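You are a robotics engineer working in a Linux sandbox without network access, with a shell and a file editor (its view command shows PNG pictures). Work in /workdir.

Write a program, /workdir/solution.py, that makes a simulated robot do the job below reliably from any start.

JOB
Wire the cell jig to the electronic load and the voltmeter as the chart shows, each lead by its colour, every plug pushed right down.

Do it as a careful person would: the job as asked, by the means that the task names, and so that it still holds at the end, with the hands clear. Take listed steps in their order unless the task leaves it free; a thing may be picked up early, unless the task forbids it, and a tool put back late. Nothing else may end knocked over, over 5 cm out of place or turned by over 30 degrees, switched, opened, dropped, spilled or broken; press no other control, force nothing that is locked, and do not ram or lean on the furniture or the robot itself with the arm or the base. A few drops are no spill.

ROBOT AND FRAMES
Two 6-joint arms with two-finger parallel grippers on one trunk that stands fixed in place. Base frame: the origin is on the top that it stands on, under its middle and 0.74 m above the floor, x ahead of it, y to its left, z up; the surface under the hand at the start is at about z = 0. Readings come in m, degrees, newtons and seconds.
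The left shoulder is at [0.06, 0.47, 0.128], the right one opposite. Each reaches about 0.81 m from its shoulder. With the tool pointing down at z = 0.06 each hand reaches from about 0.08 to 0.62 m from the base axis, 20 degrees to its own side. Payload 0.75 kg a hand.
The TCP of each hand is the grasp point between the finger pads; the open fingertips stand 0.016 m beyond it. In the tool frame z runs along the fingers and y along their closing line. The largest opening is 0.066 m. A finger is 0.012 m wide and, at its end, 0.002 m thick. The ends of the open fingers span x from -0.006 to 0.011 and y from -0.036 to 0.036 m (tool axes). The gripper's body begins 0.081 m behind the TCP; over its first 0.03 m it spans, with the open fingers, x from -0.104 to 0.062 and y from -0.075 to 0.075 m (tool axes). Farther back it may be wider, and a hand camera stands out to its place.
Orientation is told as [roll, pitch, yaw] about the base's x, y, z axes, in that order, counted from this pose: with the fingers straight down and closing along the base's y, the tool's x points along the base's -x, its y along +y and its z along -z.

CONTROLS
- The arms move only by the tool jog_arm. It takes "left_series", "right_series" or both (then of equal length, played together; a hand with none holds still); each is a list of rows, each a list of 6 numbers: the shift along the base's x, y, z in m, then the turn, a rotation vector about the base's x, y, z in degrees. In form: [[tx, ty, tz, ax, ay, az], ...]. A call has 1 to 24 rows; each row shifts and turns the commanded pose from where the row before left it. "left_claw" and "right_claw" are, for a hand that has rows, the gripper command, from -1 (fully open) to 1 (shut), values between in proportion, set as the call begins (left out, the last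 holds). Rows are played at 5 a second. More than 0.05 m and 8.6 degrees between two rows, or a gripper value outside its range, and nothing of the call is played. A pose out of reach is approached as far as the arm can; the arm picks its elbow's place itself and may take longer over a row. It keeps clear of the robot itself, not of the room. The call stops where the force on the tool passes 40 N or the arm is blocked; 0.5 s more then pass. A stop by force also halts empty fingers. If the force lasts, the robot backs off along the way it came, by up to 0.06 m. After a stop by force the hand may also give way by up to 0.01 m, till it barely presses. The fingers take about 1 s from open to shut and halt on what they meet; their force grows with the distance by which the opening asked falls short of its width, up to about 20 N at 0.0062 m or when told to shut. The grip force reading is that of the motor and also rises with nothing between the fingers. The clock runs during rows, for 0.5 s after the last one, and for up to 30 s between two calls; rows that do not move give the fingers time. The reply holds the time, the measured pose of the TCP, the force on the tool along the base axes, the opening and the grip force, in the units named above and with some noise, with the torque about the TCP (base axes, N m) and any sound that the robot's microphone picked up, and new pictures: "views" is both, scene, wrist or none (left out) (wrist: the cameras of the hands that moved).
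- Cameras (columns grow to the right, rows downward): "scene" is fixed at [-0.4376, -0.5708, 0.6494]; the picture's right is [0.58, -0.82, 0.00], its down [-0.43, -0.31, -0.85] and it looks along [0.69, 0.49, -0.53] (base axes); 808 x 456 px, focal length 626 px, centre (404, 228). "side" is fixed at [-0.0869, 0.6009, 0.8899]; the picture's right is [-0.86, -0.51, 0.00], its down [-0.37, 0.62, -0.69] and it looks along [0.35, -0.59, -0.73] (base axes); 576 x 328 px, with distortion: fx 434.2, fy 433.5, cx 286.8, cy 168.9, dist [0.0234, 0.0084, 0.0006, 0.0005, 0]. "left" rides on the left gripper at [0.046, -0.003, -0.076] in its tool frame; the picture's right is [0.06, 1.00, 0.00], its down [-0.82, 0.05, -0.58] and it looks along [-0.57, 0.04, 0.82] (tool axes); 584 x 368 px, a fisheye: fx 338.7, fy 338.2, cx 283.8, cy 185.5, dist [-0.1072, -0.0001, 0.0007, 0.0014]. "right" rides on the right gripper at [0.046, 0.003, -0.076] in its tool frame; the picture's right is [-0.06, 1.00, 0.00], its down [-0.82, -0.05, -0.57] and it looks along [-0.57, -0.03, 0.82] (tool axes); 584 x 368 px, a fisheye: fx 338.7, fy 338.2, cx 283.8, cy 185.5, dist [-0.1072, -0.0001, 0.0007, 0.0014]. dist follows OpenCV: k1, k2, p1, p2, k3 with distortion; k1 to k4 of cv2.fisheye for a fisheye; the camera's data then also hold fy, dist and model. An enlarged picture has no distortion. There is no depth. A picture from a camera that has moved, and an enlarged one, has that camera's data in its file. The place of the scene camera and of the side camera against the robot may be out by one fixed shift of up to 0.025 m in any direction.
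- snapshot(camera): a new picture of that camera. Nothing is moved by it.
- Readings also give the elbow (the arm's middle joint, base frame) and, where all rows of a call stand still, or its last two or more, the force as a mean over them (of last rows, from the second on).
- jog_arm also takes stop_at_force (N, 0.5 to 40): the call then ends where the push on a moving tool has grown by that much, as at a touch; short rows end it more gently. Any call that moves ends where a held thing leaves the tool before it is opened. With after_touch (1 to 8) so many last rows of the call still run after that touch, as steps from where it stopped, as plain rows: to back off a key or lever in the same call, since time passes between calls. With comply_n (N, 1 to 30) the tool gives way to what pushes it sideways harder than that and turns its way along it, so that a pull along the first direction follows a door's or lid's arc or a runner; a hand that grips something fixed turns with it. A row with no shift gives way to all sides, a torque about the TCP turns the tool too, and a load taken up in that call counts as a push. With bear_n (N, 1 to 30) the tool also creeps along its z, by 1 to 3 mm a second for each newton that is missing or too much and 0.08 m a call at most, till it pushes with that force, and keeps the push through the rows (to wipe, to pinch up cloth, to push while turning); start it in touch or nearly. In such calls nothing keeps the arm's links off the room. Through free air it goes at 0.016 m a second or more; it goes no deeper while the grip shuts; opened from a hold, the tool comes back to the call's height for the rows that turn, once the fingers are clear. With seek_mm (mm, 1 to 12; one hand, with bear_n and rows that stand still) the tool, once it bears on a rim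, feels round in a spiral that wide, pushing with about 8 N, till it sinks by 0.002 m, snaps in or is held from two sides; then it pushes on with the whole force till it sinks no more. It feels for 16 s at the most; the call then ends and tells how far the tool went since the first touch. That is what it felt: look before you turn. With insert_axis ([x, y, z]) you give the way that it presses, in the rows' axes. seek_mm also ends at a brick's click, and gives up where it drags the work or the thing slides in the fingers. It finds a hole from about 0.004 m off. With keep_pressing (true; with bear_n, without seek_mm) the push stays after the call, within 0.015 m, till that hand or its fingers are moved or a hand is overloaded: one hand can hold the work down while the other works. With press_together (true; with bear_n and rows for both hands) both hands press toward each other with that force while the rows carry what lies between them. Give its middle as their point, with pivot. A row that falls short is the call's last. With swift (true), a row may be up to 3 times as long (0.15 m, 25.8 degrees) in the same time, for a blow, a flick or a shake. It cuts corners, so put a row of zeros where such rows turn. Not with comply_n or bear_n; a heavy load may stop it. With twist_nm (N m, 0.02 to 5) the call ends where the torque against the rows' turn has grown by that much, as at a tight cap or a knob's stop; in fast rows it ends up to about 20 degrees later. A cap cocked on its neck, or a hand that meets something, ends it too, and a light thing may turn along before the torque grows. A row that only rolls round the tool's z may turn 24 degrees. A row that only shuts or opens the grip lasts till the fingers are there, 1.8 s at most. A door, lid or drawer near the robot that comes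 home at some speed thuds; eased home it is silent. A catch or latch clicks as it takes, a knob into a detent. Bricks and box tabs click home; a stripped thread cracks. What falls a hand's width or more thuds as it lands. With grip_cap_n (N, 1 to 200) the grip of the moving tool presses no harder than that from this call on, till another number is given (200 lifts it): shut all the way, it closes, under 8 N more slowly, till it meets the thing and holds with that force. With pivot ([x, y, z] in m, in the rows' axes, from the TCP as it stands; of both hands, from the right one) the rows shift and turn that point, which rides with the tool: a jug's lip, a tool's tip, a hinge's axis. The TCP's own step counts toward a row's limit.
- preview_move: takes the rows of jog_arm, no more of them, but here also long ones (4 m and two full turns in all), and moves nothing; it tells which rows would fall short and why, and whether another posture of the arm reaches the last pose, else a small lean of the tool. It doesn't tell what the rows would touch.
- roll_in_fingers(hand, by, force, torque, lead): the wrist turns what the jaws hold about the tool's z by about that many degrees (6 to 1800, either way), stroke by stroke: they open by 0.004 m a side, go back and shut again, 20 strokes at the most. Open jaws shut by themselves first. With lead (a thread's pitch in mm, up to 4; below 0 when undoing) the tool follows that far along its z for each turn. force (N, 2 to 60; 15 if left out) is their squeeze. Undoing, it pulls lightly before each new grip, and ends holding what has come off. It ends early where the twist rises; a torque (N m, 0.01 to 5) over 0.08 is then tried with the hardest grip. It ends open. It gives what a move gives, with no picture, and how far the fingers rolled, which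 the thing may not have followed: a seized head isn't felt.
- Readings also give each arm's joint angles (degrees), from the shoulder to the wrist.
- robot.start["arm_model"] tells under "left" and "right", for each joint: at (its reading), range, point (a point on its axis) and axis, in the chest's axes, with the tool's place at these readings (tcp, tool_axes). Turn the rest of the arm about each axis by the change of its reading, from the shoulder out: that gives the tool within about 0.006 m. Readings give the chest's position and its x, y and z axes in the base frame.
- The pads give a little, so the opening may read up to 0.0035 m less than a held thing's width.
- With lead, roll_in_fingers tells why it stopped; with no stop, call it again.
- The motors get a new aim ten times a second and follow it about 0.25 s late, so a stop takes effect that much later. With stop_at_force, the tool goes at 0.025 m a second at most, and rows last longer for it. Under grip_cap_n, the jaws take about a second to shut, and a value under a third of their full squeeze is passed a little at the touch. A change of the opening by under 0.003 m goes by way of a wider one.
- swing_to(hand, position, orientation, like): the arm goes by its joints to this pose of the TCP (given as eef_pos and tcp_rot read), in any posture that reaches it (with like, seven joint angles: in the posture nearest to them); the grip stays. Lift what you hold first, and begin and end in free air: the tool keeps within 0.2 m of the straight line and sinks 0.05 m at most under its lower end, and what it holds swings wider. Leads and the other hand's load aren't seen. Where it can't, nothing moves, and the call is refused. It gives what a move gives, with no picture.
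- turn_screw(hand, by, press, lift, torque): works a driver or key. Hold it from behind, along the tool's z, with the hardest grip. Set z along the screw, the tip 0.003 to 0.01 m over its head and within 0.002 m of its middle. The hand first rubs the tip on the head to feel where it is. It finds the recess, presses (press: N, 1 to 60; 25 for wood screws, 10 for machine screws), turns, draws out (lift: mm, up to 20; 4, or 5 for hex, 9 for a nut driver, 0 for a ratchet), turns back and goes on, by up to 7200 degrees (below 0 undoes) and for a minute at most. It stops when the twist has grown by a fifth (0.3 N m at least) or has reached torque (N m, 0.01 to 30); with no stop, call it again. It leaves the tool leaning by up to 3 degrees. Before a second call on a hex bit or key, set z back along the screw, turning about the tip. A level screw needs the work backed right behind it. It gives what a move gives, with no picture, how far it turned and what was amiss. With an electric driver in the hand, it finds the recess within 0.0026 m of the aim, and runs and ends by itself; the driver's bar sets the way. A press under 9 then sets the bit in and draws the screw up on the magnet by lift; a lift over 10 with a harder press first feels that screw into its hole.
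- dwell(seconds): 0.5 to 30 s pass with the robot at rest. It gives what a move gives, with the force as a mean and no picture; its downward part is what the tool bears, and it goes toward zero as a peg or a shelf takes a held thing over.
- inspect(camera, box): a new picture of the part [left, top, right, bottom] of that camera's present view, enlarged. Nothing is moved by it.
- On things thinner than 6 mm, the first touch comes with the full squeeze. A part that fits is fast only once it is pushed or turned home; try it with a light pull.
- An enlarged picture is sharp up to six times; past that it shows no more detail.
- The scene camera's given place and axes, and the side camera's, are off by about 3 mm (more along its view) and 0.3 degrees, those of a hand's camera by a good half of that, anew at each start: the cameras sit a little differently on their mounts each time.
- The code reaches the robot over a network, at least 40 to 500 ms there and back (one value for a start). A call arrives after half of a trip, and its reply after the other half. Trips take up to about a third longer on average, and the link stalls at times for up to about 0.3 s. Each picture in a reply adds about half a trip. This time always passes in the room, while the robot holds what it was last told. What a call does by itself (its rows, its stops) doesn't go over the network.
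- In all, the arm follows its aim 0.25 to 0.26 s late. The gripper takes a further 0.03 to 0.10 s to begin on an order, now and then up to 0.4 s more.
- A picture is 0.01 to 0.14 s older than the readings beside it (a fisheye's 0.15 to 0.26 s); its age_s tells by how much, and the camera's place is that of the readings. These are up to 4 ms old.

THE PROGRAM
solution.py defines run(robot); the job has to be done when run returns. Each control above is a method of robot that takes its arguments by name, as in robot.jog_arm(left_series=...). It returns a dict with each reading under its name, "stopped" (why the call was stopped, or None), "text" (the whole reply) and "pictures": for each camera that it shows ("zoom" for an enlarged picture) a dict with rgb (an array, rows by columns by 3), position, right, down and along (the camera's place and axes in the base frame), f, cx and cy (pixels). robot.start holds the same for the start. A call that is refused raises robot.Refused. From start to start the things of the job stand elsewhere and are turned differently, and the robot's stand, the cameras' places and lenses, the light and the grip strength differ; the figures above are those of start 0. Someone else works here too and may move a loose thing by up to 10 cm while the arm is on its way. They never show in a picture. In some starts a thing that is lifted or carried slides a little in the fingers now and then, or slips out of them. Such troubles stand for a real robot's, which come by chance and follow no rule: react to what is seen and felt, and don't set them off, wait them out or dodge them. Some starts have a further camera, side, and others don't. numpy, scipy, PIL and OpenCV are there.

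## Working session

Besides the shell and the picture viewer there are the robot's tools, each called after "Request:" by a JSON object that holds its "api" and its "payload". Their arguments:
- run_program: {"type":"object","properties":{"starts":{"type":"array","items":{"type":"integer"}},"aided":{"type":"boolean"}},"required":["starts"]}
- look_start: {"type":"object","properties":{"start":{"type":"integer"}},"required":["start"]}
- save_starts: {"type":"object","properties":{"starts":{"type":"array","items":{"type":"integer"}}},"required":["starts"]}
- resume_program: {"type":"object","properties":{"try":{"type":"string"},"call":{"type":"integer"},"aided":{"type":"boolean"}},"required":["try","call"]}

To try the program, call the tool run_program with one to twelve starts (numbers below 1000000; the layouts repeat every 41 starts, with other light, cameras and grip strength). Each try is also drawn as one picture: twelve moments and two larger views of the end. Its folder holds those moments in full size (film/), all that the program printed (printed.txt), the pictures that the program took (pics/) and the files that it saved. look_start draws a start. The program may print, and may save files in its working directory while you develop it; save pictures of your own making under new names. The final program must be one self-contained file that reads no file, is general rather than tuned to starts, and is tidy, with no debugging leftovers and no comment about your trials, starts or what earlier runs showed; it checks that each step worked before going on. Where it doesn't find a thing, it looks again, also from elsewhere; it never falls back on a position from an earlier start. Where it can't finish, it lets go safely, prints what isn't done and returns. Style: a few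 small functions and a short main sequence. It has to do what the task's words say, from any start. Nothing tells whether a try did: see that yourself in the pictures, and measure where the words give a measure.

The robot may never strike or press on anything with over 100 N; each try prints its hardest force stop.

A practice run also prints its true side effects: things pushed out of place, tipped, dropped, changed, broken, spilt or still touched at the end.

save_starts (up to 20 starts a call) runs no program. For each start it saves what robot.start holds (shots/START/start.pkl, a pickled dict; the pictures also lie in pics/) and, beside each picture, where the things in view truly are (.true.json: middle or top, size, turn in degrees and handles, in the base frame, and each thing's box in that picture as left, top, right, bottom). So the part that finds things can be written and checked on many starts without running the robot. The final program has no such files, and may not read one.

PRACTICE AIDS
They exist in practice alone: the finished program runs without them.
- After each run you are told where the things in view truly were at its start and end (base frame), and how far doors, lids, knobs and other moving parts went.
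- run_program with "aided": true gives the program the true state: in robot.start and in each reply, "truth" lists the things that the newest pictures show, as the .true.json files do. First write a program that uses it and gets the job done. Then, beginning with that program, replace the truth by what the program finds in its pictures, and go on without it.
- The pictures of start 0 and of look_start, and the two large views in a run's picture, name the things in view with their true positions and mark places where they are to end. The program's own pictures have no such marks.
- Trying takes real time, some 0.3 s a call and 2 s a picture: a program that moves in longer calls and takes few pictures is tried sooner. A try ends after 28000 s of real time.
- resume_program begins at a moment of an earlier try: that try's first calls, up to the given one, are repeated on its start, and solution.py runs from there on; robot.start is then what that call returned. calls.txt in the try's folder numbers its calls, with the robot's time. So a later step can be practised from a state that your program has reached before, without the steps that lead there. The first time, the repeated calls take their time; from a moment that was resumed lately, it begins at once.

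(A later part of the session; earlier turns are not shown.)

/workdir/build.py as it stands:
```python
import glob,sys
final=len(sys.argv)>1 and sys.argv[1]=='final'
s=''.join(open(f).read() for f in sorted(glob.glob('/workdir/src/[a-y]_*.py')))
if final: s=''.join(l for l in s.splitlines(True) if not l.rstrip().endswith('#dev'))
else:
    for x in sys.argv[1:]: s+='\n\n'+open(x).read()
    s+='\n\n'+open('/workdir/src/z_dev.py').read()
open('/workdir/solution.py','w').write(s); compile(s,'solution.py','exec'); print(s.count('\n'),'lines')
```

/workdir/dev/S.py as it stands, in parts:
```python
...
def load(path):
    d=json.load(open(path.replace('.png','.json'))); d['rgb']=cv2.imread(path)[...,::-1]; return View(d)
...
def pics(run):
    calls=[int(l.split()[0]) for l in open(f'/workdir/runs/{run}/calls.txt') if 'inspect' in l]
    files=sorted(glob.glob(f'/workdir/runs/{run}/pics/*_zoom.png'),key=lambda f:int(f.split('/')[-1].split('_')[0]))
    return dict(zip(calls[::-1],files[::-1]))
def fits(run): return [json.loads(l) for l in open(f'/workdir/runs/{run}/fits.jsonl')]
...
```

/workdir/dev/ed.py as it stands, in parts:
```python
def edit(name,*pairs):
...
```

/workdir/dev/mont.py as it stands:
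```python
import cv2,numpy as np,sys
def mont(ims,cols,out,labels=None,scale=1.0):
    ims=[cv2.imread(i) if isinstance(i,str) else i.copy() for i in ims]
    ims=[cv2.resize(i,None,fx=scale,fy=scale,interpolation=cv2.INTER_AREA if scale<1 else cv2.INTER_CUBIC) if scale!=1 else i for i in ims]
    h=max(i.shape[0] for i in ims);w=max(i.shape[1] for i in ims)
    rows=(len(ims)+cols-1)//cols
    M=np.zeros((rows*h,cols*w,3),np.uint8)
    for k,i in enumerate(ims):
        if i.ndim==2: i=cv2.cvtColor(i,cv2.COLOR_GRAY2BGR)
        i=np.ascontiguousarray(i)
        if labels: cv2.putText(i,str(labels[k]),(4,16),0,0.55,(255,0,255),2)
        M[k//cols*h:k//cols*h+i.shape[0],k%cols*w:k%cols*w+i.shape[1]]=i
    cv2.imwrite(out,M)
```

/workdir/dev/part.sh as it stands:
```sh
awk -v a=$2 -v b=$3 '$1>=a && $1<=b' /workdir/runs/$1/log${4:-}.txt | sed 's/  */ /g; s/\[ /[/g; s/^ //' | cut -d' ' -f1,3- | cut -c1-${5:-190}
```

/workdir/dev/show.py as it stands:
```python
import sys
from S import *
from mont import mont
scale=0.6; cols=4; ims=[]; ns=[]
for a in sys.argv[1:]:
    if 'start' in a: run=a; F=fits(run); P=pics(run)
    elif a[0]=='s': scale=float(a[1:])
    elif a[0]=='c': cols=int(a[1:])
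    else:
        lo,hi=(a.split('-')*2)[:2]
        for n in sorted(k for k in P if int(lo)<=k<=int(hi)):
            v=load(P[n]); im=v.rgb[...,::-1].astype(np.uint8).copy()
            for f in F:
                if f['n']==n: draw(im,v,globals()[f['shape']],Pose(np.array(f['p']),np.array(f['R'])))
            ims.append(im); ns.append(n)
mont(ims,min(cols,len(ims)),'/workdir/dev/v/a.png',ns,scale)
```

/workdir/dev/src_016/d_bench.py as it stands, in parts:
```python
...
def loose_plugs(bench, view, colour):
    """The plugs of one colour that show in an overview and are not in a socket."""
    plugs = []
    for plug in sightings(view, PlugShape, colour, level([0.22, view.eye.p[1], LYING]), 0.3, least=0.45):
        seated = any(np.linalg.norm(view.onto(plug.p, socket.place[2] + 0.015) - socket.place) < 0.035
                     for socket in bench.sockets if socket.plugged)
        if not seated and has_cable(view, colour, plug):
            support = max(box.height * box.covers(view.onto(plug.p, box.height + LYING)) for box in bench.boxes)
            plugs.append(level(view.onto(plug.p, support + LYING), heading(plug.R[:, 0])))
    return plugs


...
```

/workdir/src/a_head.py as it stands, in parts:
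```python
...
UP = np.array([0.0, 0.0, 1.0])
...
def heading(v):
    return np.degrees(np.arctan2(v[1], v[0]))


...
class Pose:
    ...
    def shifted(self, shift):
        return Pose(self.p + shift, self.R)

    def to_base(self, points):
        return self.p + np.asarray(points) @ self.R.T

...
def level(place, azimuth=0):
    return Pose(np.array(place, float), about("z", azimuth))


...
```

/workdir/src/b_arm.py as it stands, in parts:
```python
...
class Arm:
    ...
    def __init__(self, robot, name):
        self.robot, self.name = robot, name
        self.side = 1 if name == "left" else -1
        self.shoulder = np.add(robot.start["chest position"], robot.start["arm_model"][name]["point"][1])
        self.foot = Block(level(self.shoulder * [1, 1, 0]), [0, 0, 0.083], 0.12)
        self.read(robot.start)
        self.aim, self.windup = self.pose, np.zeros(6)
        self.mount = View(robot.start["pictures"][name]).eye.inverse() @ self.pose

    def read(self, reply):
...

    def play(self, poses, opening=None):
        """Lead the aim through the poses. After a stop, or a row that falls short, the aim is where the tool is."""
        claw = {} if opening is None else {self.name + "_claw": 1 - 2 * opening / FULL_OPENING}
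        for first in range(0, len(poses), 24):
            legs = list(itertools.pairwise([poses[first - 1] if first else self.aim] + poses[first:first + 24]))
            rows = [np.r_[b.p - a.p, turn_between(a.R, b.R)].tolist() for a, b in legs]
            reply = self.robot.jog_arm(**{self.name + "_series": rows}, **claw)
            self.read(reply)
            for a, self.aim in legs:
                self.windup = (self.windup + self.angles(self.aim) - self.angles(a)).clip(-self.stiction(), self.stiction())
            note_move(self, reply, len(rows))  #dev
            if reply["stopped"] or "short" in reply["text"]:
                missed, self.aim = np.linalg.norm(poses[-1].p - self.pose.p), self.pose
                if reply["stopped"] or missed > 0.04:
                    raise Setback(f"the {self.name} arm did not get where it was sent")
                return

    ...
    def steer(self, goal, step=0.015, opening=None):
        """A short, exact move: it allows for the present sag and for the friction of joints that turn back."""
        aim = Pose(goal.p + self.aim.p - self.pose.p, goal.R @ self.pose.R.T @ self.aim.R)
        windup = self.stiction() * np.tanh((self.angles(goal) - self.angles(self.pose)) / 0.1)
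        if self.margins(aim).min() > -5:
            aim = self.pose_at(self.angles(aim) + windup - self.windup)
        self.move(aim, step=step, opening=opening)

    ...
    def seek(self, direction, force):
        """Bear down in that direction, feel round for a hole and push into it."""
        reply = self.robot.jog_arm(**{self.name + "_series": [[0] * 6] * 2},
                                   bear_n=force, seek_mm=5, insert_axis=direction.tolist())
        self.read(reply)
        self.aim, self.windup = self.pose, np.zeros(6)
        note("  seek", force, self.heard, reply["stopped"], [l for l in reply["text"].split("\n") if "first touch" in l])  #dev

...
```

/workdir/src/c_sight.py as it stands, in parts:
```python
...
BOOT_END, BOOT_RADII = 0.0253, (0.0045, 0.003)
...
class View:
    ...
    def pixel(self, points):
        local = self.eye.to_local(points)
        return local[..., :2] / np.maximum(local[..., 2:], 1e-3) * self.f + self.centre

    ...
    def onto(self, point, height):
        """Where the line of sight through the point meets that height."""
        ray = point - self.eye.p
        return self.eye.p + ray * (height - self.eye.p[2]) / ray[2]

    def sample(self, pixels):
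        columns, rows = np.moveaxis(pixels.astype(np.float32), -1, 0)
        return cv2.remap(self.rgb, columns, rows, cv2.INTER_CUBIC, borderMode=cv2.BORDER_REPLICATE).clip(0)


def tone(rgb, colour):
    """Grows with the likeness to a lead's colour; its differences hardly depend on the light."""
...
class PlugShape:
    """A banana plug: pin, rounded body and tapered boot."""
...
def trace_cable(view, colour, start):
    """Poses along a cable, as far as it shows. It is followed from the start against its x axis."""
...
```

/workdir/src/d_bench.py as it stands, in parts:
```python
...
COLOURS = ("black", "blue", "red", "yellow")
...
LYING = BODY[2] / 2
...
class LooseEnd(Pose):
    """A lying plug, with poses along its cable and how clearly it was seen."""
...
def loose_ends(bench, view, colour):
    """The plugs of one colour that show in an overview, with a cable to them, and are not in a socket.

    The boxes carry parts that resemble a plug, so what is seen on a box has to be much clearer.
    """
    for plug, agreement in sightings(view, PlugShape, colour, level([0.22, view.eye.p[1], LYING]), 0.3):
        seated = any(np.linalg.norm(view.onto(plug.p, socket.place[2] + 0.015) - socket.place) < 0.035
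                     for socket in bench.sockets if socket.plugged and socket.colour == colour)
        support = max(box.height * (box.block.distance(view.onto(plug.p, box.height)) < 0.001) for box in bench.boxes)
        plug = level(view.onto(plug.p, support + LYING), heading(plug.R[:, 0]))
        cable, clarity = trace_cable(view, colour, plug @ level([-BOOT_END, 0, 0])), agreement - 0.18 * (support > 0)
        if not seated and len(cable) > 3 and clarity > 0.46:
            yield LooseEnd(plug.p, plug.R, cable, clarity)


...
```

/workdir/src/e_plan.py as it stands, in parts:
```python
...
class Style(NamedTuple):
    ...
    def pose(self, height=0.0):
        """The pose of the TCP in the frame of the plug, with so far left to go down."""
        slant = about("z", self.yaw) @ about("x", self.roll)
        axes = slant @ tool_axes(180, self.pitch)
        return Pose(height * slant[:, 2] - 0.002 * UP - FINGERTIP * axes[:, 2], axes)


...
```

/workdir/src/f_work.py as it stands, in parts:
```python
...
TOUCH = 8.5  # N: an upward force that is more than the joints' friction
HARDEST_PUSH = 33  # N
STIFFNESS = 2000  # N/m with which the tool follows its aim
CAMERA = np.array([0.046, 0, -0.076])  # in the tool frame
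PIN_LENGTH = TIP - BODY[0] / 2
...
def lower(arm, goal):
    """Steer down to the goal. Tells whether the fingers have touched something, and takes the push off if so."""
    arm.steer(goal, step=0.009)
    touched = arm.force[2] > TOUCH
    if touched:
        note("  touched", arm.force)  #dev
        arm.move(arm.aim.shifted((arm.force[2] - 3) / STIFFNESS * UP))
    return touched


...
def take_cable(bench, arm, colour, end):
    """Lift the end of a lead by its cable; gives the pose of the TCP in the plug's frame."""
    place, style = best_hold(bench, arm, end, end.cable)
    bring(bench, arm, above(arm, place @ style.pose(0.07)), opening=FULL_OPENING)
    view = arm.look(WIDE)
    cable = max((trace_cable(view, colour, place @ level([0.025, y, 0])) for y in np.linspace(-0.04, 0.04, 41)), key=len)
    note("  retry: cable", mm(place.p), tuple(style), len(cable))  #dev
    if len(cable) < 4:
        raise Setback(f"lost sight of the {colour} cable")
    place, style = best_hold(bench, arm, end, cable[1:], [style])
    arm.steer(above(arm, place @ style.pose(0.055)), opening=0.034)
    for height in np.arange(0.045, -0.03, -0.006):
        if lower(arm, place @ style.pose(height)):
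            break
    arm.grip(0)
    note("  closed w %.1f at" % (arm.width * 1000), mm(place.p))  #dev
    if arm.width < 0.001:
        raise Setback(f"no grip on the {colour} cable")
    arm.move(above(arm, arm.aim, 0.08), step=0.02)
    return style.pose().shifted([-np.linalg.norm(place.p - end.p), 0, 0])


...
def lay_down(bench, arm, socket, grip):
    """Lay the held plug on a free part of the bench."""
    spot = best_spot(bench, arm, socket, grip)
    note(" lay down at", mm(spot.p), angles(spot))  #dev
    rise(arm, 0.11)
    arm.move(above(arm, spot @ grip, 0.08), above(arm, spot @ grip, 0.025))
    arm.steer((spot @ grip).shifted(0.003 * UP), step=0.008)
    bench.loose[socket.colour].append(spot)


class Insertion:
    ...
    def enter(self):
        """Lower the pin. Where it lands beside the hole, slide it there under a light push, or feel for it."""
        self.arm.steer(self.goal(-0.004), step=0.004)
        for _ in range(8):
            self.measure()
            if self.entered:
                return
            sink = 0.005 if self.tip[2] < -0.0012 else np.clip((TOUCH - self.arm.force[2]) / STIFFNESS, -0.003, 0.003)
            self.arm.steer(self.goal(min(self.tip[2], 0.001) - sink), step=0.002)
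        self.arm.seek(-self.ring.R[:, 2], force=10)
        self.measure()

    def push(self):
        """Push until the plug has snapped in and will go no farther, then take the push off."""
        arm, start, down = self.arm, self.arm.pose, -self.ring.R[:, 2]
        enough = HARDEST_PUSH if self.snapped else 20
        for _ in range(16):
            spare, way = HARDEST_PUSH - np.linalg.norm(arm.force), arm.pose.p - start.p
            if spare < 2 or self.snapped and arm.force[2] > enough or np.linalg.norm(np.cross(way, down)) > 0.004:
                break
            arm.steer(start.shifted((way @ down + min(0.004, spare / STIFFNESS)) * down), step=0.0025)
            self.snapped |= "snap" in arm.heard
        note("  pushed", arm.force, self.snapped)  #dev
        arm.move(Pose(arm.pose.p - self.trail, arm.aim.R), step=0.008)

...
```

View /workdir/dev/v/a.png

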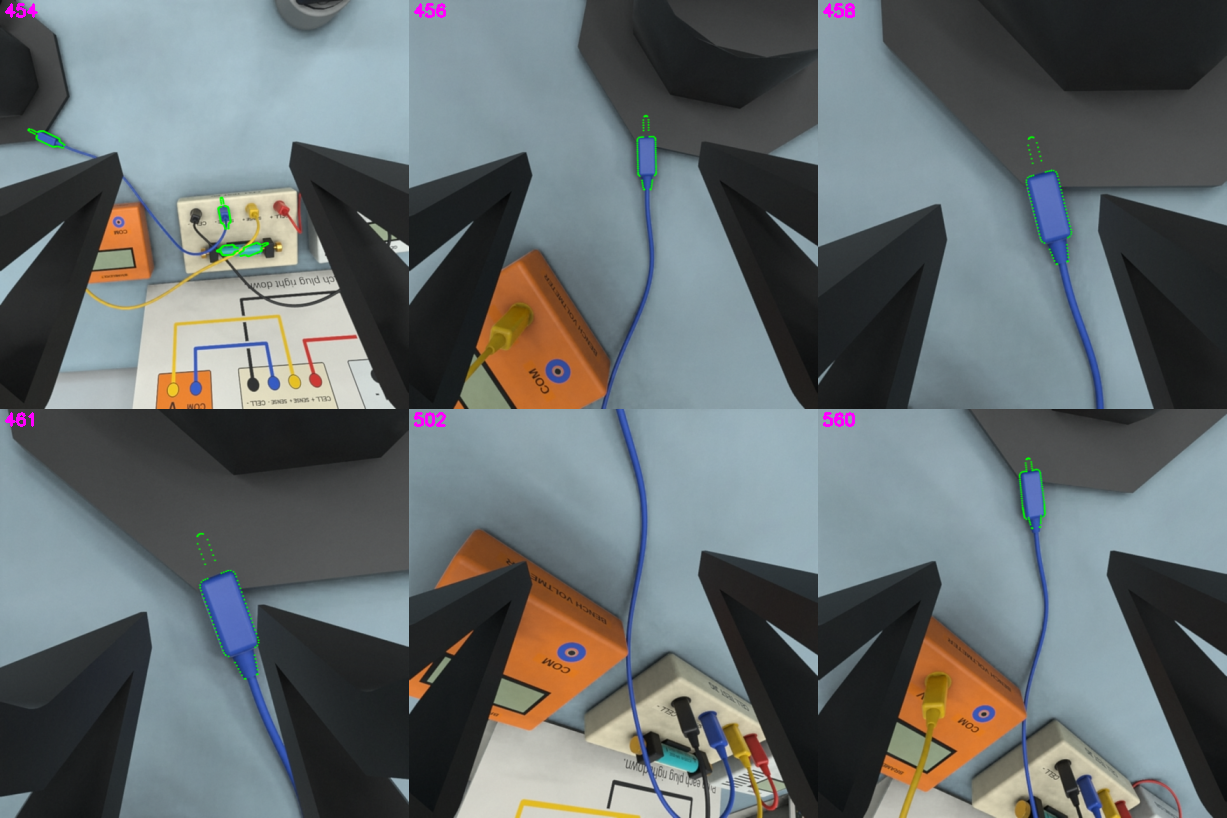

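View /workdir/runs/024_start1025/film.png

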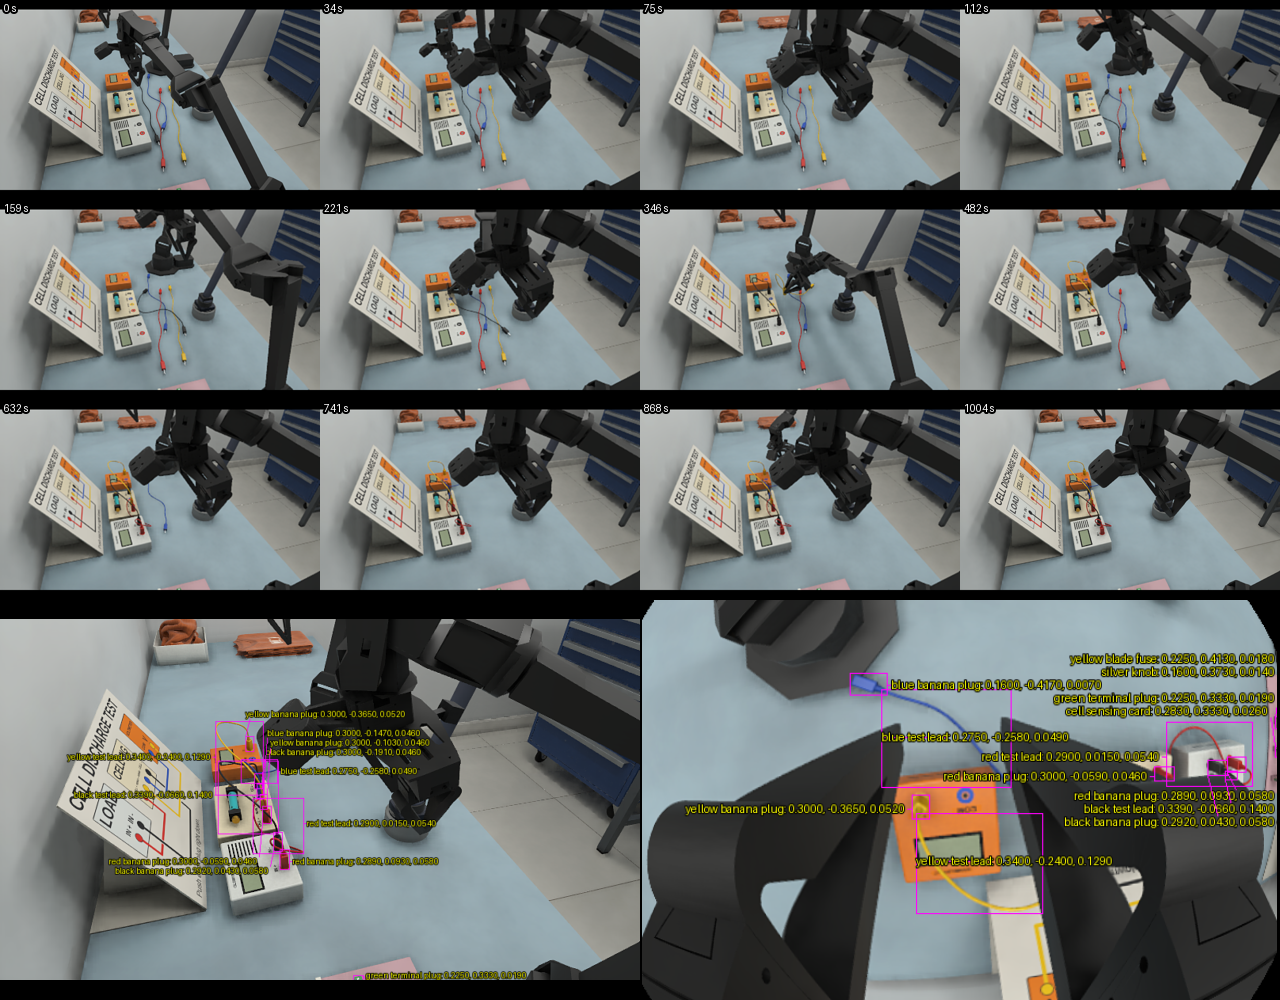

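```bash
cd /workdir && sh dev/part.sh 024_start1063 320 490 "" 170 | grep -vE "ins q" ; grep -E "option|plugs" runs/024_start1025/log.txt | sed -n 1,40p | cut -c1-150 | tail -22 | head -8; cd dev && python show.py 024_start1063 440-460 s0.7 c3
```

```text
328 plugs red 1 [316.6 -244.6 7.0] -94 q0.74 [159.8 169.3 7.0] 93 q0.73
328 option the red socket of the load left 0.2 5.5
328 option the red socket of the jig right 5.0 5.2
328 pick right cost 5.0 (85, -8, 0) [316.6 -244.6 7.0]
331 lying q0.69 [312.4 -240.5 -2.7] ypr[-93 -1.4 1.6] fingertip at [7.2 3.2 118.2] F [1.5 -0.5 4.7] TRUE [0.309, -0.241, 0.007] tilt 90
331 pick right cost 4.9 (85, 0, 0) [312.4 -240.5 7.0]
333 lying q0.82 [310.7 -238.3 -0.6] ypr[-93 -0.7 1.9] fingertip at [2.2 3.3 50.3] F [1.7 0.1 5. ] TRUE [0.309, -0.241, 0.007] tilt 90
336 lying q0.70 [309.6 -236.7 0.0] ypr[-92 -0.6 1.6] fingertip at [1.9 2.1 16.2] F [0.8 0.9 4.9] TRUE [0.31, -0.242, 0.007] tilt 90
337 touched [1.4 0.4 13.7]
339 lying q0.60 [311.4 -237.0 1.8] ypr[-86 -3.6 1.1] fingertip at [0.3 -1.3 -1.8] F [1.7 1.7 0.3] TRUE [0.313, -0.241, 0.008] tilt 94
340 closed w 12.9 miss [0.3 -1.2 0.2]
342 held q0.47 tip[0.5 1.8 -2.7] ypr[-1 43.5 -0.0]
342 insert the red socket of the jig cost 26.7 az 5 easiest 0.3
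342 spot cost 0.9
342 lay down at [250.0 -120.0 6.9] ypr[-73 0.0 0.0]
400 plugs red 19 [168.4 163.6 6.9] 125 q0.70
400 option the red socket of the load left 0.2 0.2
400 pick left cost 0.0 (126, 0, 0) [168.4 163.6 6.9]
403 lying q0.86 [162.9 164.3 9.1] ypr[127 -0.7 0.1] fingertip at [4.1 -8.4 108.2] F [-4.9 9.8 -1.7] TRUE [0.165, 0.165, 0.007] tilt 90
403 pick left cost 0.0 (126, 0, 0) [162.9 164.3 6.9]
405 lying q0.84 [165.7 165.1 9.4] ypr[127 -0.2 1.7] fingertip at [-0.7 4.3 55.2] F [1.3 -2.8 3.5] TRUE [0.165, 0.165, 0.007] tilt 90
408 lying q0.81 [167.4 165.5 9.9] ypr[127 -0.3 2.0] fingertip at [0.9 2.8 16.0] F [2.4 -1.9 2.8] TRUE [0.165, 0.165, 0.007] tilt 90
410 lying q0.77 [168.4 165.5 10.6] ypr[127 -3.8 2.3] fingertip at [0.7 0.8 -3.3] F [0.2 -2. 4.1] TRUE [0.165, 0.165, 0.007] tilt 90
411 closed w 12.9 miss [0.7 0.9 -1.2]
413 held q0.54 tip[0.3 -0.3 -4.0] ypr[-0 3.2 -0.0]
413 insert the red socket of the load cost 0.3 az -5 easiest 0.2
432 mv l 3 [334.7 131.7 70.0] trail [2.3 1.8 18.1] F [-1.9 2. 12. ] w 12.9 q [-72 17 121 81 54 -126] !! None snap []
435 pushed [-3.9 4. 24.2] True
437 DONE the red socket of the load
488 plugs red 17
488 SETBACK no loose red plug is to be seen
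 288  479.0 plugs red 1 [172.1 -215.8 7.0] -104 q0.65 [261.9 234.4 7.0] 85 q0.62
 288  479.0   option the red socket of the load left 0.4 0.8
 288  479.0   option the red socket of the jig right 0.3 0.7
 335  550.5 plugs red 0 [258.4 221.8 7.0] 76 q0.66
 335  550.5   option the red socket of the load left 0.2 0.2
 392  639.6 plugs blue 3 [205.8 55.2 7.0] 69 q0.71 [193.0 -399.3 7.0] -106 q0.60
 392  639.6   option the blue socket of the jig right 1.3 2.0
 392  639.6   option the blue socket of the voltmeter right 0.5 2.7
```

View /workdir/dev/v/a.png

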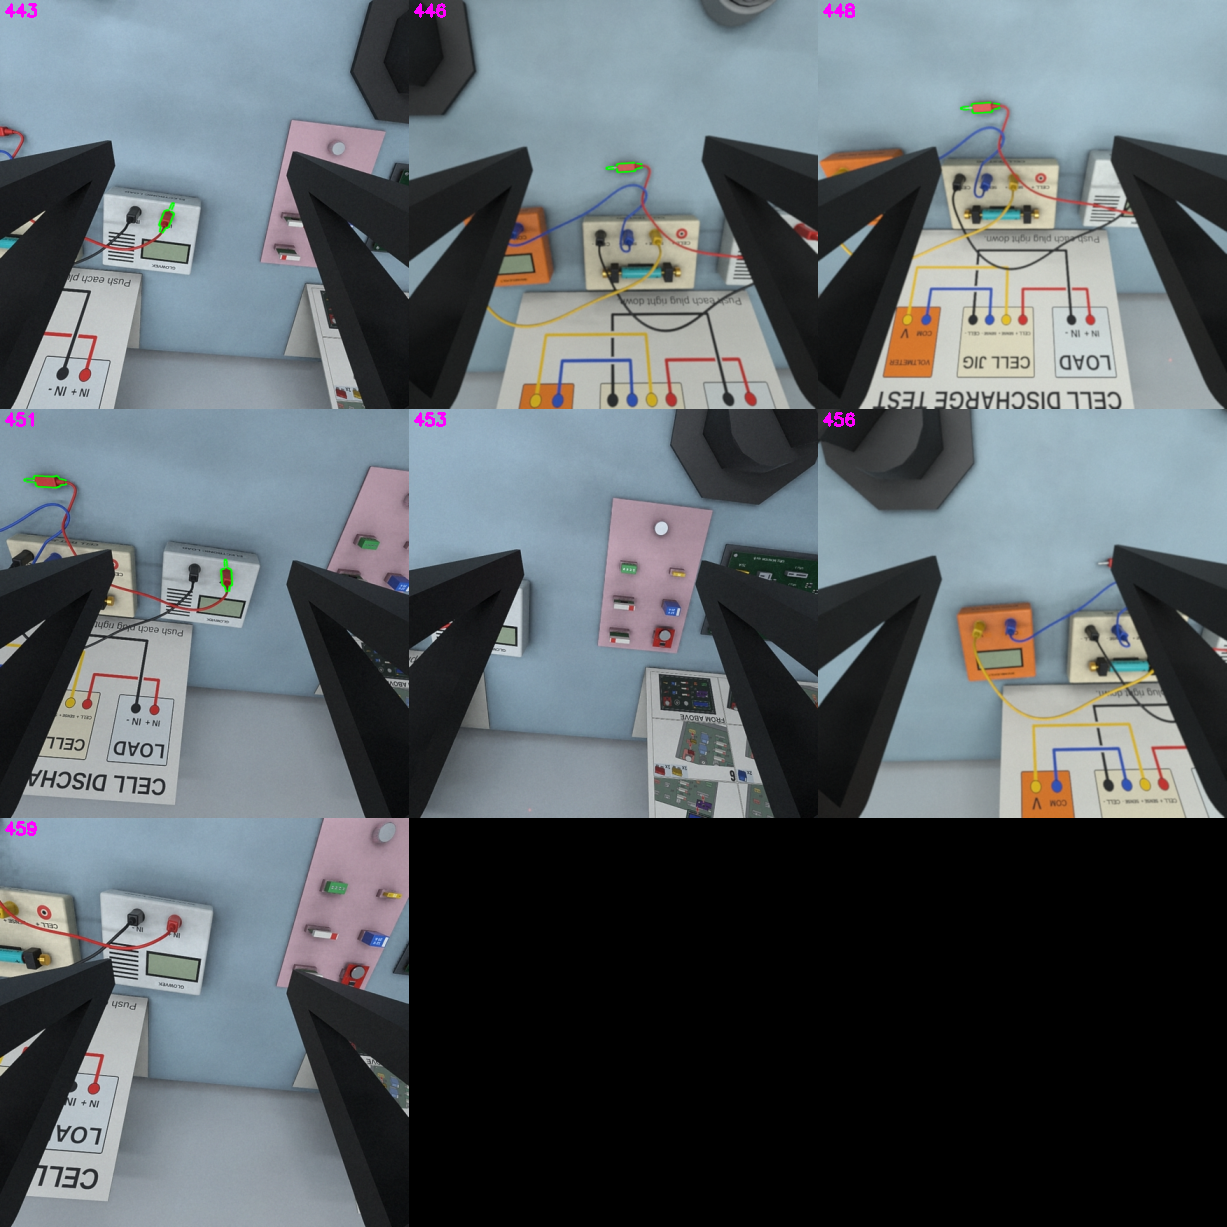

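```bash
cd /workdir/dev && cat S.py ed.py mont.py; cat > t9.py <<'E'
import glob,os,pickle
from S import *
from mont import mont
out=[]
for d in sorted(glob.glob('/workdir/runs/02[1-4]_start*')):
    run=os.path.basename(d); F=fits(run); P=pics(run); seen=set()
    cache={}
    for f in F:
        if f['shape']!='PlugShape' or f['eye'][2]<0.35 or f['q']<0.56 or f['n'] not in P: continue
        if f['n'] not in cache: cache={f['n']:load(P[f['n']])}
        v=cache[f['n']]; p=Pose(np.array(f['p']),np.array(f['R']))
        con={c:tone(v.sample(v.pixel(p.to_base(PlugShape.inside))[None]),c).mean()-tone(v.sample(v.pixel(p.to_base(PlugShape.outside))[None]),c).mean() for c in COLOURS}
        c=max(con,key=con.get)
        pl=level(v.onto(p.p,LYING),heading(p.R[:,0]))
        n=len(trace_cable(v,c,pl@level([-BOOT_END,0,0])))
        u=v.pixel(p.p).astype(int); im=cv2.copyMakeBorder(v.rgb[...,::-1].astype(np.uint8),60,60,60,60,0)[u[1]:u[1]+120,u[0]:u[0]+120].copy()
        if im.shape[:2]==(120,120): out.append((run,f['n'],c,f['q'],n,pl.p,im))
pickle.dump(out,open('t9.pkl','wb'))
print(len(out),sum(o[4]<=3 for o in out))
B=sorted([o for o in out if o[4]<=3],key=lambda o:-o[3]); keep=[]
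for o in B:
    if not any(k[0]==o[0] and np.linalg.norm(k[5]-o[5])<0.04 for k in keep): keep.append(o)
print(len(keep))
mont([o[6] for o in keep[:70]],10,'v/a.png',['%s %.2f'%(o[2][:3],o[3]) for o in keep[:70]],1.0)
E
time python t9.py
```

```text
import glob,json,cv2,numpy as np
np.set_printoptions(precision=4, suppress=True, linewidth=200)
for _f in sorted(glob.glob('/workdir/src/[a-y]_*.py')): exec(compile(open(_f).read(),_f,'exec'))
def load(path):
    d=json.load(open(path.replace('.png','.json'))); d['rgb']=cv2.imread(path)[...,::-1]; return View(d)
BGR=dict(red=(0,0,255),yellow=(0,255,255),blue=(255,80,0),black=(255,255,255))
def draw(im,v,shape,pose,col=(0,255,0),k=1):
    X,N,m=shape.outline(pose.to_local(v.eye.p))
    for q in v.pixel(pose.to_base(X)):
        if abs(q).max()<5000: cv2.circle(im,tuple(np.round(((q+.5)*k-.5)*16).astype(int).tolist()),10,col,-1,cv2.LINE_AA,4)
def note(*a,**k): pass
note_fit=note_move=note_look=true_plug=note
def mm(v): return "[" + " ".join("%.1f" % (1000 * x) for x in np.ravel(v)) + "]"
def angles(pose): return "ypr[%.0f %.1f %.1f]" % tuple(Rotation.from_matrix(pose.R).as_euler("ZYX", degrees=True))
def pics(run):
    calls=[int(l.split()[0]) for l in open(f'/workdir/runs/{run}/calls.txt') if 'inspect' in l]
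    files=sorted(glob.glob(f'/workdir/runs/{run}/pics/*_zoom.png'),key=lambda f:int(f.split('/')[-1].split('_')[0]))
    return dict(zip(calls[::-1],files[::-1]))
def fits(run): return [json.loads(l) for l in open(f'/workdir/runs/{run}/fits.jsonl')]
def crop(v,shape,pose,colour,label='',w=200,h=380,span=0.075):
    c=v.pixel(pose.p+pose.R[:,0]*0.003); k=h/(v.f/v.eye.to_local(pose.p)[2]*span)
    M=np.array([[k,0,w/2-c[0]*k],[0,k,h/2-c[1]*k]])
    im=cv2.warpAffine((255*(v.rgb[...,::-1]/255)**0.6).astype(np.uint8),M,(w,h),flags=cv2.INTER_CUBIC)
    X,N,m=shape.outline(pose.to_local(v.eye.p))
    o,s=edge_offsets(v,pose.to_base(X),N@pose.R.T,m,colour,0.0005,shape.gloom); o=abs(o).min(1); f=o<1
    for q,oo,ff in zip(v.pixel(pose.to_base(X)),o,f):
        q=M@np.r_[q,1]
        if abs(q).max()<3000: cv2.circle(im,tuple(np.round(q*16).astype(int).tolist()),14,(0,0,255) if not ff else (0,255,0) if abs(oo)<0.00015 else (0,255,255),-1,cv2.LINE_AA,4)
    cv2.putText(im,label,(2,14),0,0.42,(255,0,255),1)
    return im
def edit(name,*pairs):
    import glob
    p=glob.glob(f'/workdir/src/{name}_*.py')[0]; s=open(p).read()
    for pr in pairs:
        if len(pr)==2:
            assert s.count(pr[0])==1,(s.count(pr[0]),pr[0]); s=s.replace(*pr)
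        else:
            assert s.count(pr[0])==1,(s.count(pr[0]),pr[0]); a=s.index(pr[0]); b=s.index(pr[1],a+1) if pr[1] else len(s); s=s[:a]+pr[2]+s[b:]
    open(p,'w').write(s)
import cv2,numpy as np,sys
def mont(ims,cols,out,labels=None,scale=1.0):
    ims=[cv2.imread(i) if isinstance(i,str) else i.copy() for i in ims]
    ims=[cv2.resize(i,None,fx=scale,fy=scale,interpolation=cv2.INTER_AREA if scale<1 else cv2.INTER_CUBIC) if scale!=1 else i for i in ims]
    h=max(i.shape[0] for i in ims);w=max(i.shape[1] for i in ims)
    rows=(len(ims)+cols-1)//cols
    M=np.zeros((rows*h,cols*w,3),np.uint8)
    for k,i in enumerate(ims):
        if i.ndim==2: i=cv2.cvtColor(i,cv2.COLOR_GRAY2BGR)
        i=np.ascontiguousarray(i)
        if labels: cv2.putText(i,str(labels[k]),(4,16),0,0.55,(255,0,255),2)
        M[k//cols*h:k//cols*h+i.shape[0],k%cols*w:k%cols*w+i.shape[1]]=i
    cv2.imwrite(out,M)
1685 153
52
real	0m27.321s
user	0m22.541s
sys	0m0.746s
```

View /workdir/dev/v/a.png

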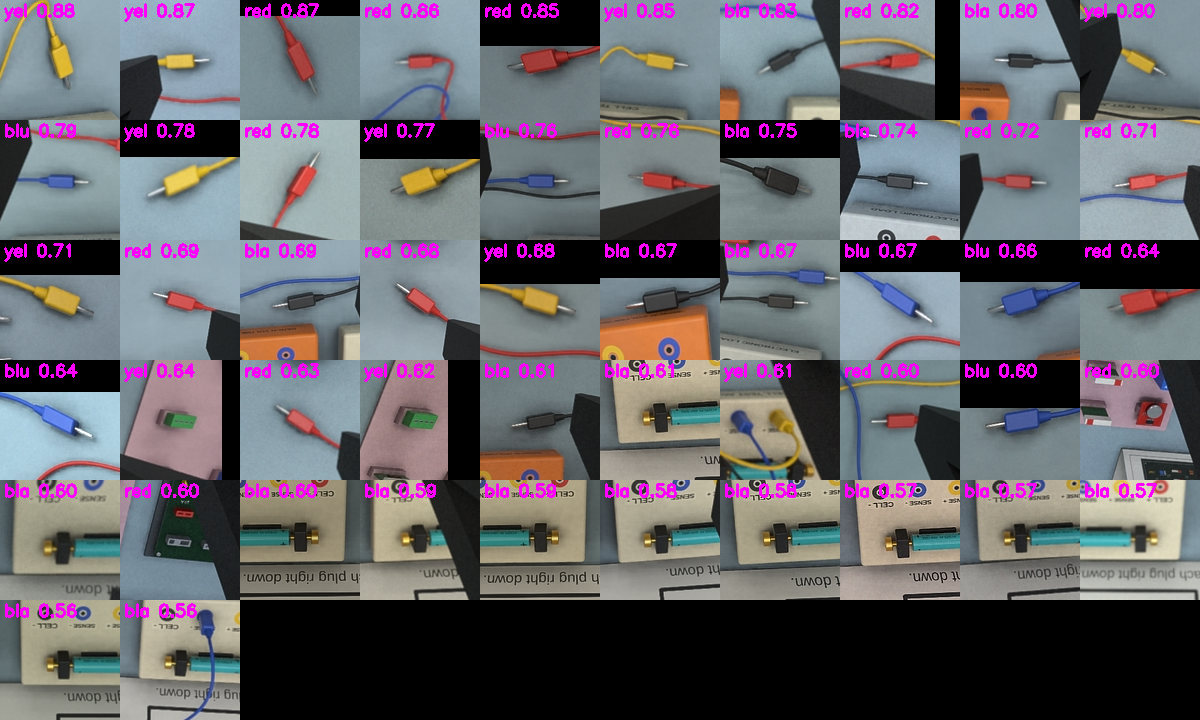

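```bash
cd /workdir/dev && cat > t10.py <<'E'
import glob,re,numpy as np,os
for d in sorted(glob.glob('/workdir/runs/01[5-9]_start*')+glob.glob('/workdir/runs/02*_start*')):
    L=open(d+'/log.txt').read().split('\n')
    i=0
    for i,l in enumerate(L):
        m=re.search(r'pick (left|right) cost (\S+) (\(.*\)|None) \[(.*)\]',l)
        if m and i and 'lying' in L[i-1]:
            p=np.array(m[4].split(),float); r=np.hypot(p[0]-60,abs(p[1])-470)
            if r<185:
                res=[]
                for k in L[i+1:i+14]:
                    if 'would meet' in k: res.append('meet')
                    if 'closed' in k or 'SETBACK' in k: res.append(k[12:50]); break
                print(os.path.basename(d),l.split()[0],'r %.0f'%r,m[2],m[3],res)
E
python t10.py; grep -h "would meet\|short by" /workdir/runs/02[1-4]*/log.txt | sed 's/.*as far as the arm can: row [0-9]* (row [0-9]*: //; s/short by.*//' | sort | uniq -c; grep -c "would meet" /workdir/runs/02[0-4]*/log.txt | grep -v ":0"
```

```text
020_start15 256 r 120 7.8 (100, 0, 0, True) ['  closed w 1.9 miss [-0.0 -0.1 -0.4]']
020_start15 276 r 147 0.0 (126, 0, 0, False) ['  closed w 13.0 miss [0.6 0.1 -1.8]']
020_start15 318 r 179 0.0 (126, 0, 0, False) ['  closed w 13.0 miss [-0.7 -0.5 1.6]']
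020_start38 134 r 156 0.0 (126, 0, 0, False) ['  closed w 13.0 miss [-0.3 1.8 1.1]']
020_start39 251 r 180 0.0 (126, 0, 0, False) ['  closed w 13.0 miss [-1.2 0.7 3.5]']
020_start41 264 r 124 13.3 (100, -24, -14, True) ['meet', 'meet', 'meet', 'meet', 'meet', 'meet', 'SETBACK the fingers did not get round ']
020_start41 283 r 123 inf None ['SETBACK there is no room to grip the p']
020_start41 289 r 126 13.6 (100, -16, -14, True) ['meet', 'SETBACK the right arm did not get wher']
020_start41 296 r 122 inf None ['SETBACK there is no room to grip the p']
020_start41 302 r 125 16.2 (100, -16, -21, True) ['meet', 'meet', 'SETBACK the fingers did not get round ']
020_start55 130 r 181 0.0 (126, 0, 0, False) ['  closed w 12.9 miss [0.0 -0.4 4.9]']
020_start55 279 r 141 0.5 (121, -8, 0, False) ['  closed w 12.9 miss [-1.2 -0.4 5.5]']
020_start55 369 r 181 0.4 (126, -8, 0, False) ['  closed w 12.9 miss [0.2 1.1 2.1]']
021_start12 278 r 175 0.0 (126, 0, 0) ['  closed w 12.9 miss [0.1 0.5 -0.0]']
021_start12 321 r 172 0.0 (126, 0, 0) ['  closed w 12.9 miss [0.3 0.3 -0.9]']
021_start13 318 r 168 0.0 (126, 0, 0) ['  closed w 13.0 miss [-1.3 0.1 -0.8]']
021_start17 263 r 183 0.0 (126, 0, 0) ['  closed w 13.0 miss [-0.6 2.6 0.6]']
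021_start19 262 r 161 0.0 (126, 0, 0) ['  closed w 12.7 miss [0.1 -0.4 -0.4]']
021_start41 385 r 155 0.0 (126, 0, 0) ['  closed w 13.0 miss [1.3 1.1 -0.5]']
021_start5 162 r 156 3.0 (126, 0, 0) ['  closed w 12.7 miss [1.2 -3.4 -0.5]']
022_start32 362 r 158 0.0 (126, 0, 0) ['  closed w 13.0 miss [0.5 0.3 -0.7]']
022_start5 177 r 157 0.0 (126, 0, 0) ['  closed w 12.7 miss [0.0 -2.0 1.8]']
024_start1025 456 r 127 5.6 (116, -24, 0) ['meet', 'meet', 'meet', 'SETBACK the right arm did not get wher']
024_start1025 500 r 119 inf None ['SETBACK the right arm did not get wher']
024_start1025 524 r 128 6.6 (126, -24, 7) ['meet', 'meet', 'SETBACK the right arm did not get wher']
024_start1025 542 r 127 9.3 (116, -24, -7) ['meet', 'meet', 'meet', 'SETBACK the right arm did not get wher']
024_start1025 572 r 127 11.5 (121, -24, 0) ['  closed w 0.0 at [228.2 -328.5 7.0]']
024_start1025 599 r 127 6.6 (116, -24, -7) ['meet', 'meet', 'SETBACK the right arm did not get wher']
024_start1029 188 r 161 0.2 (126, 8, 0) ['  closed w 12.9 miss [-0.2 0.3 1.6]']
024_start1029 334 r 147 0.0 (126, 0, 0) ['  closed w 12.9 miss [0.2 0.3 1.6]']
024_start1030 123 r 160 0.0 (126, 0, 0) ['  closed w 12.9 miss [0.7 -2.5 1.3]']
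024_start1040 422 r 180 0.0 (126, 0, 0) ['  closed w 12.8 miss [0.4 -1.0 -0.3]']
024_start1057 325 r 157 0.0 (126, 0, 0) ['  closed w 12.9 miss [0.7 0.3 -1.6]']
024_start1061 125 r 145 0.5 (126, 8, 0) ['  closed w 13.0 miss [-0.4 -1.5 -0.3]']
024_start1062 168 r 184 0.0 (126, 0, 0) ['  closed w 12.8 miss [1.1 0.7 -1.5]']
024_start1063 136 r 153 0.1 (126, 0, 0) ['  closed w 12.9 miss [1.4 1.0 -1.3]']
      1 the arm is stretched; 
     12 the arm would meet the robot's body; 
/workdir/runs/020_start41/log.txt:9
/workdir/runs/022_start29/log.txt:2
/workdir/runs/024_start1025/log.txt:10
```

```bash
cd /workdir/dev && cat > t11.py <<'E'
import glob,re,numpy as np,os
R=[]
for d in sorted(glob.glob('/workdir/runs/02[1-4]_start*')):
    L=open(d+'/log2.txt').read().split('\n')
    for i,l in enumerate(L):
        if 'pushed' in l:
            m=re.search(r'mv . \d+ \[(.*?)\] trail \[(.*?)\] F \[(.*?)\]',L[i-1])
            if m:
                p,t,F=[np.array(x.split(),float) for x in m.groups()]
                r=np.hypot(p[0]-60,abs(p[1])-470)/1000
                if t[2]>5: R.append((r,(F[2]-4)/(t[2]-1.5)))
R=np.array(R)
for lo in np.arange(0.15,0.7,0.05):
    s=R[(R[:,0]>lo)&(R[:,0]<=lo+0.05)]
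    if len(s): print('%.2f'%lo,len(s),np.percentile(s[:,1],[10,50,90]).round(2),'K r2 %.3f'%np.median(s[:,1]*s[:,0]**2))
E
python t11.py; cat x4.py x5.py
```

```text
0.25 18 [1.37 1.68 2.31] K r2 0.141
0.30 37 [1.08 1.49 2.27] K r2 0.154
0.35 49 [0.95 1.18 1.66] K r2 0.171
0.40 58 [0.56 0.99 1.34] K r2 0.174
0.45 67 [0.58 0.82 1.23] K r2 0.199
0.50 57 [0.51 0.74 0.94] K r2 0.202
0.55 10 [0.44 0.65 0.91] K r2 0.209
# forced cable takes: first try at ends 1, 4 and 8
_cg = choose_grip; _forced = set()
def choose_grip(bench, arm, plug):
    k = sum(s.plugged for s in bench.sockets)
    style = _cg(bench, arm, plug)
    if k in (0, 3, 7) and k not in _forced:
        _forced.add(k); return None
    return style
# resume with black and blue in place
def run(robot):
    s = dict(robot.start); s.update(robot.dwell(seconds=0.5))
    s["pictures"] = {n: robot.snapshot(camera=n)["pictures"][n] for n in ("left", "right")}
    s.setdefault("arm_model", {n: {"point": [0, [0.06, k * 0.47, 0]]} for n, k in (("left", 1), ("right", -1))})
    robot.start = s
    bench = Bench(robot)
    for box, (x, y, a) in zip(bench.boxes, ((0.3445, 0.2569, -5), (0.3527, 0.0387, -3), (0.323, -0.1477, -1))):
        box.pose = level([x, y, box.height], a)
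    for socket in bench.sockets:
        socket.plugged = socket.home = socket.colour in ("black", "blue")
    for colour in ("red", "yellow"):
        connect(bench, colour)
    for arm in bench.arms: park(arm)
```

```bash
cd /workdir && cat > /tmp/e.py <<'E'
import sys; sys.path.insert(0,'/workdir/dev')
from ed import edit
edit('b',("[0, 0, 0.083], 0.12)","[0, 0, 0.083], 0.13)"),
("missed > 0.04","missed > 0.022"),
('''    def play(self''','''    def stiffness(self):
        """N/m with which the tool presses where its aim lies below what it touches."""
        return 170 / np.sum((self.pose.p - self.shoulder)[:2] ** 2)

    def play(self'''))
edit('d',('''    """The plugs of one colour that show in an overview, with a cable to them, and are not in a socket.

    The boxes carry parts that resemble a plug, so what is seen on a box has to be much clearer.
''','''    """The plugs of one colour that show in an overview and are not in a socket.

    Other parts resemble a plug, so what is seen on a box, or without a cable, has to be much clearer.
'''),
('''        cable, clarity = trace_cable(view, colour, plug @ level([-BOOT_END, 0, 0])), agreement - 0.18 * (support > 0)
        if not seated and len(cable) > 3 and clarity > 0.46:
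            yield LooseEnd(plug.p, plug.R, cable, clarity)
''','''        cable = trace_cable(view, colour, plug @ level([-BOOT_END, 0, 0]))
        clarity = agreement - 0.19 * (support > 0 or len(cable) < 4)
        if not seated and clarity > 0.46:
            yield LooseEnd(plug.p, plug.R, cable or [plug @ level([-0.035, 0, 0])], clarity)
'''))
edit('f',("STIFFNESS = 2000  # N/m with which the tool follows its aim\n",""),
("arm.steer(goal, step=0.009)","arm.steer(goal, step=min(0.009, 20 / arm.stiffness()))"),
("(arm.force[2] - 3) / STIFFNESS * UP","(arm.force[2] - 3) / max(arm.stiffness(), 2000) * UP"),
("np.arange(0.045, -0.03, -0.006)","np.arange(0.045, -0.03, -min(0.006, 20 / arm.stiffness()))"),
("    arm.steer((spot @ grip).shifted(0.003 * UP), step=0.008)","    lower(arm, (spot @ grip).shifted(0.003 * UP))"),
("np.clip((TOUCH - self.arm.force[2]) / STIFFNESS, -0.003, 0.003)","np.clip(TOUCH - self.arm.force[2], -6, 6) / STIFFNESS"),
("        self.arm.seek(-self.ring.R[:, 2], force=10)\n","        self.arm.seek(-self.ring.R[:, 2], force=10)\n        self.snapped = \"snap\" in self.arm.heard\n"),
)
edit('f',("max(arm.stiffness(), 2000)","arm.stiffness()"),("/ STIFFNESS\n","/ self.arm.stiffness()\n"),("spare / STIFFNESS","spare / arm.stiffness()"))
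edit('b',('''"""N/m with which the tool presses where its aim lies below what it touches."""
        return 170 / np.sum((self.pose.p - self.shoulder)[:2] ** 2)''','''"""N/m, at most, with which the tool presses where its aim lies below what it touches."""
        return max(2000, 170 / np.sum((self.pose.p - self.shoulder)[:2] ** 2))'''))
E
python /tmp/e.py && grep -n "STIFF\|stiffness" src/*.py && python build.py
```

```text
src/b_arm.py:62:    def stiffness(self):
src/f_work.py:65:    arm.steer(goal, step=min(0.009, 20 / arm.stiffness()))
src/f_work.py:69:        arm.move(arm.aim.shifted((arm.force[2] - 3) / arm.stiffness() * UP))
src/f_work.py:114:    for height in np.arange(0.045, -0.03, -min(0.006, 20 / arm.stiffness())):
src/f_work.py:235:            sink = 0.005 if self.tip[2] < -0.0012 else np.clip(TOUCH - self.arm.force[2], -6, 6) / self.arm.stiffness()
src/f_work.py:249:            arm.steer(start.shifted((way @ down + min(0.004, spare / arm.stiffness())) * down), step=0.0025)
1273 lines
```

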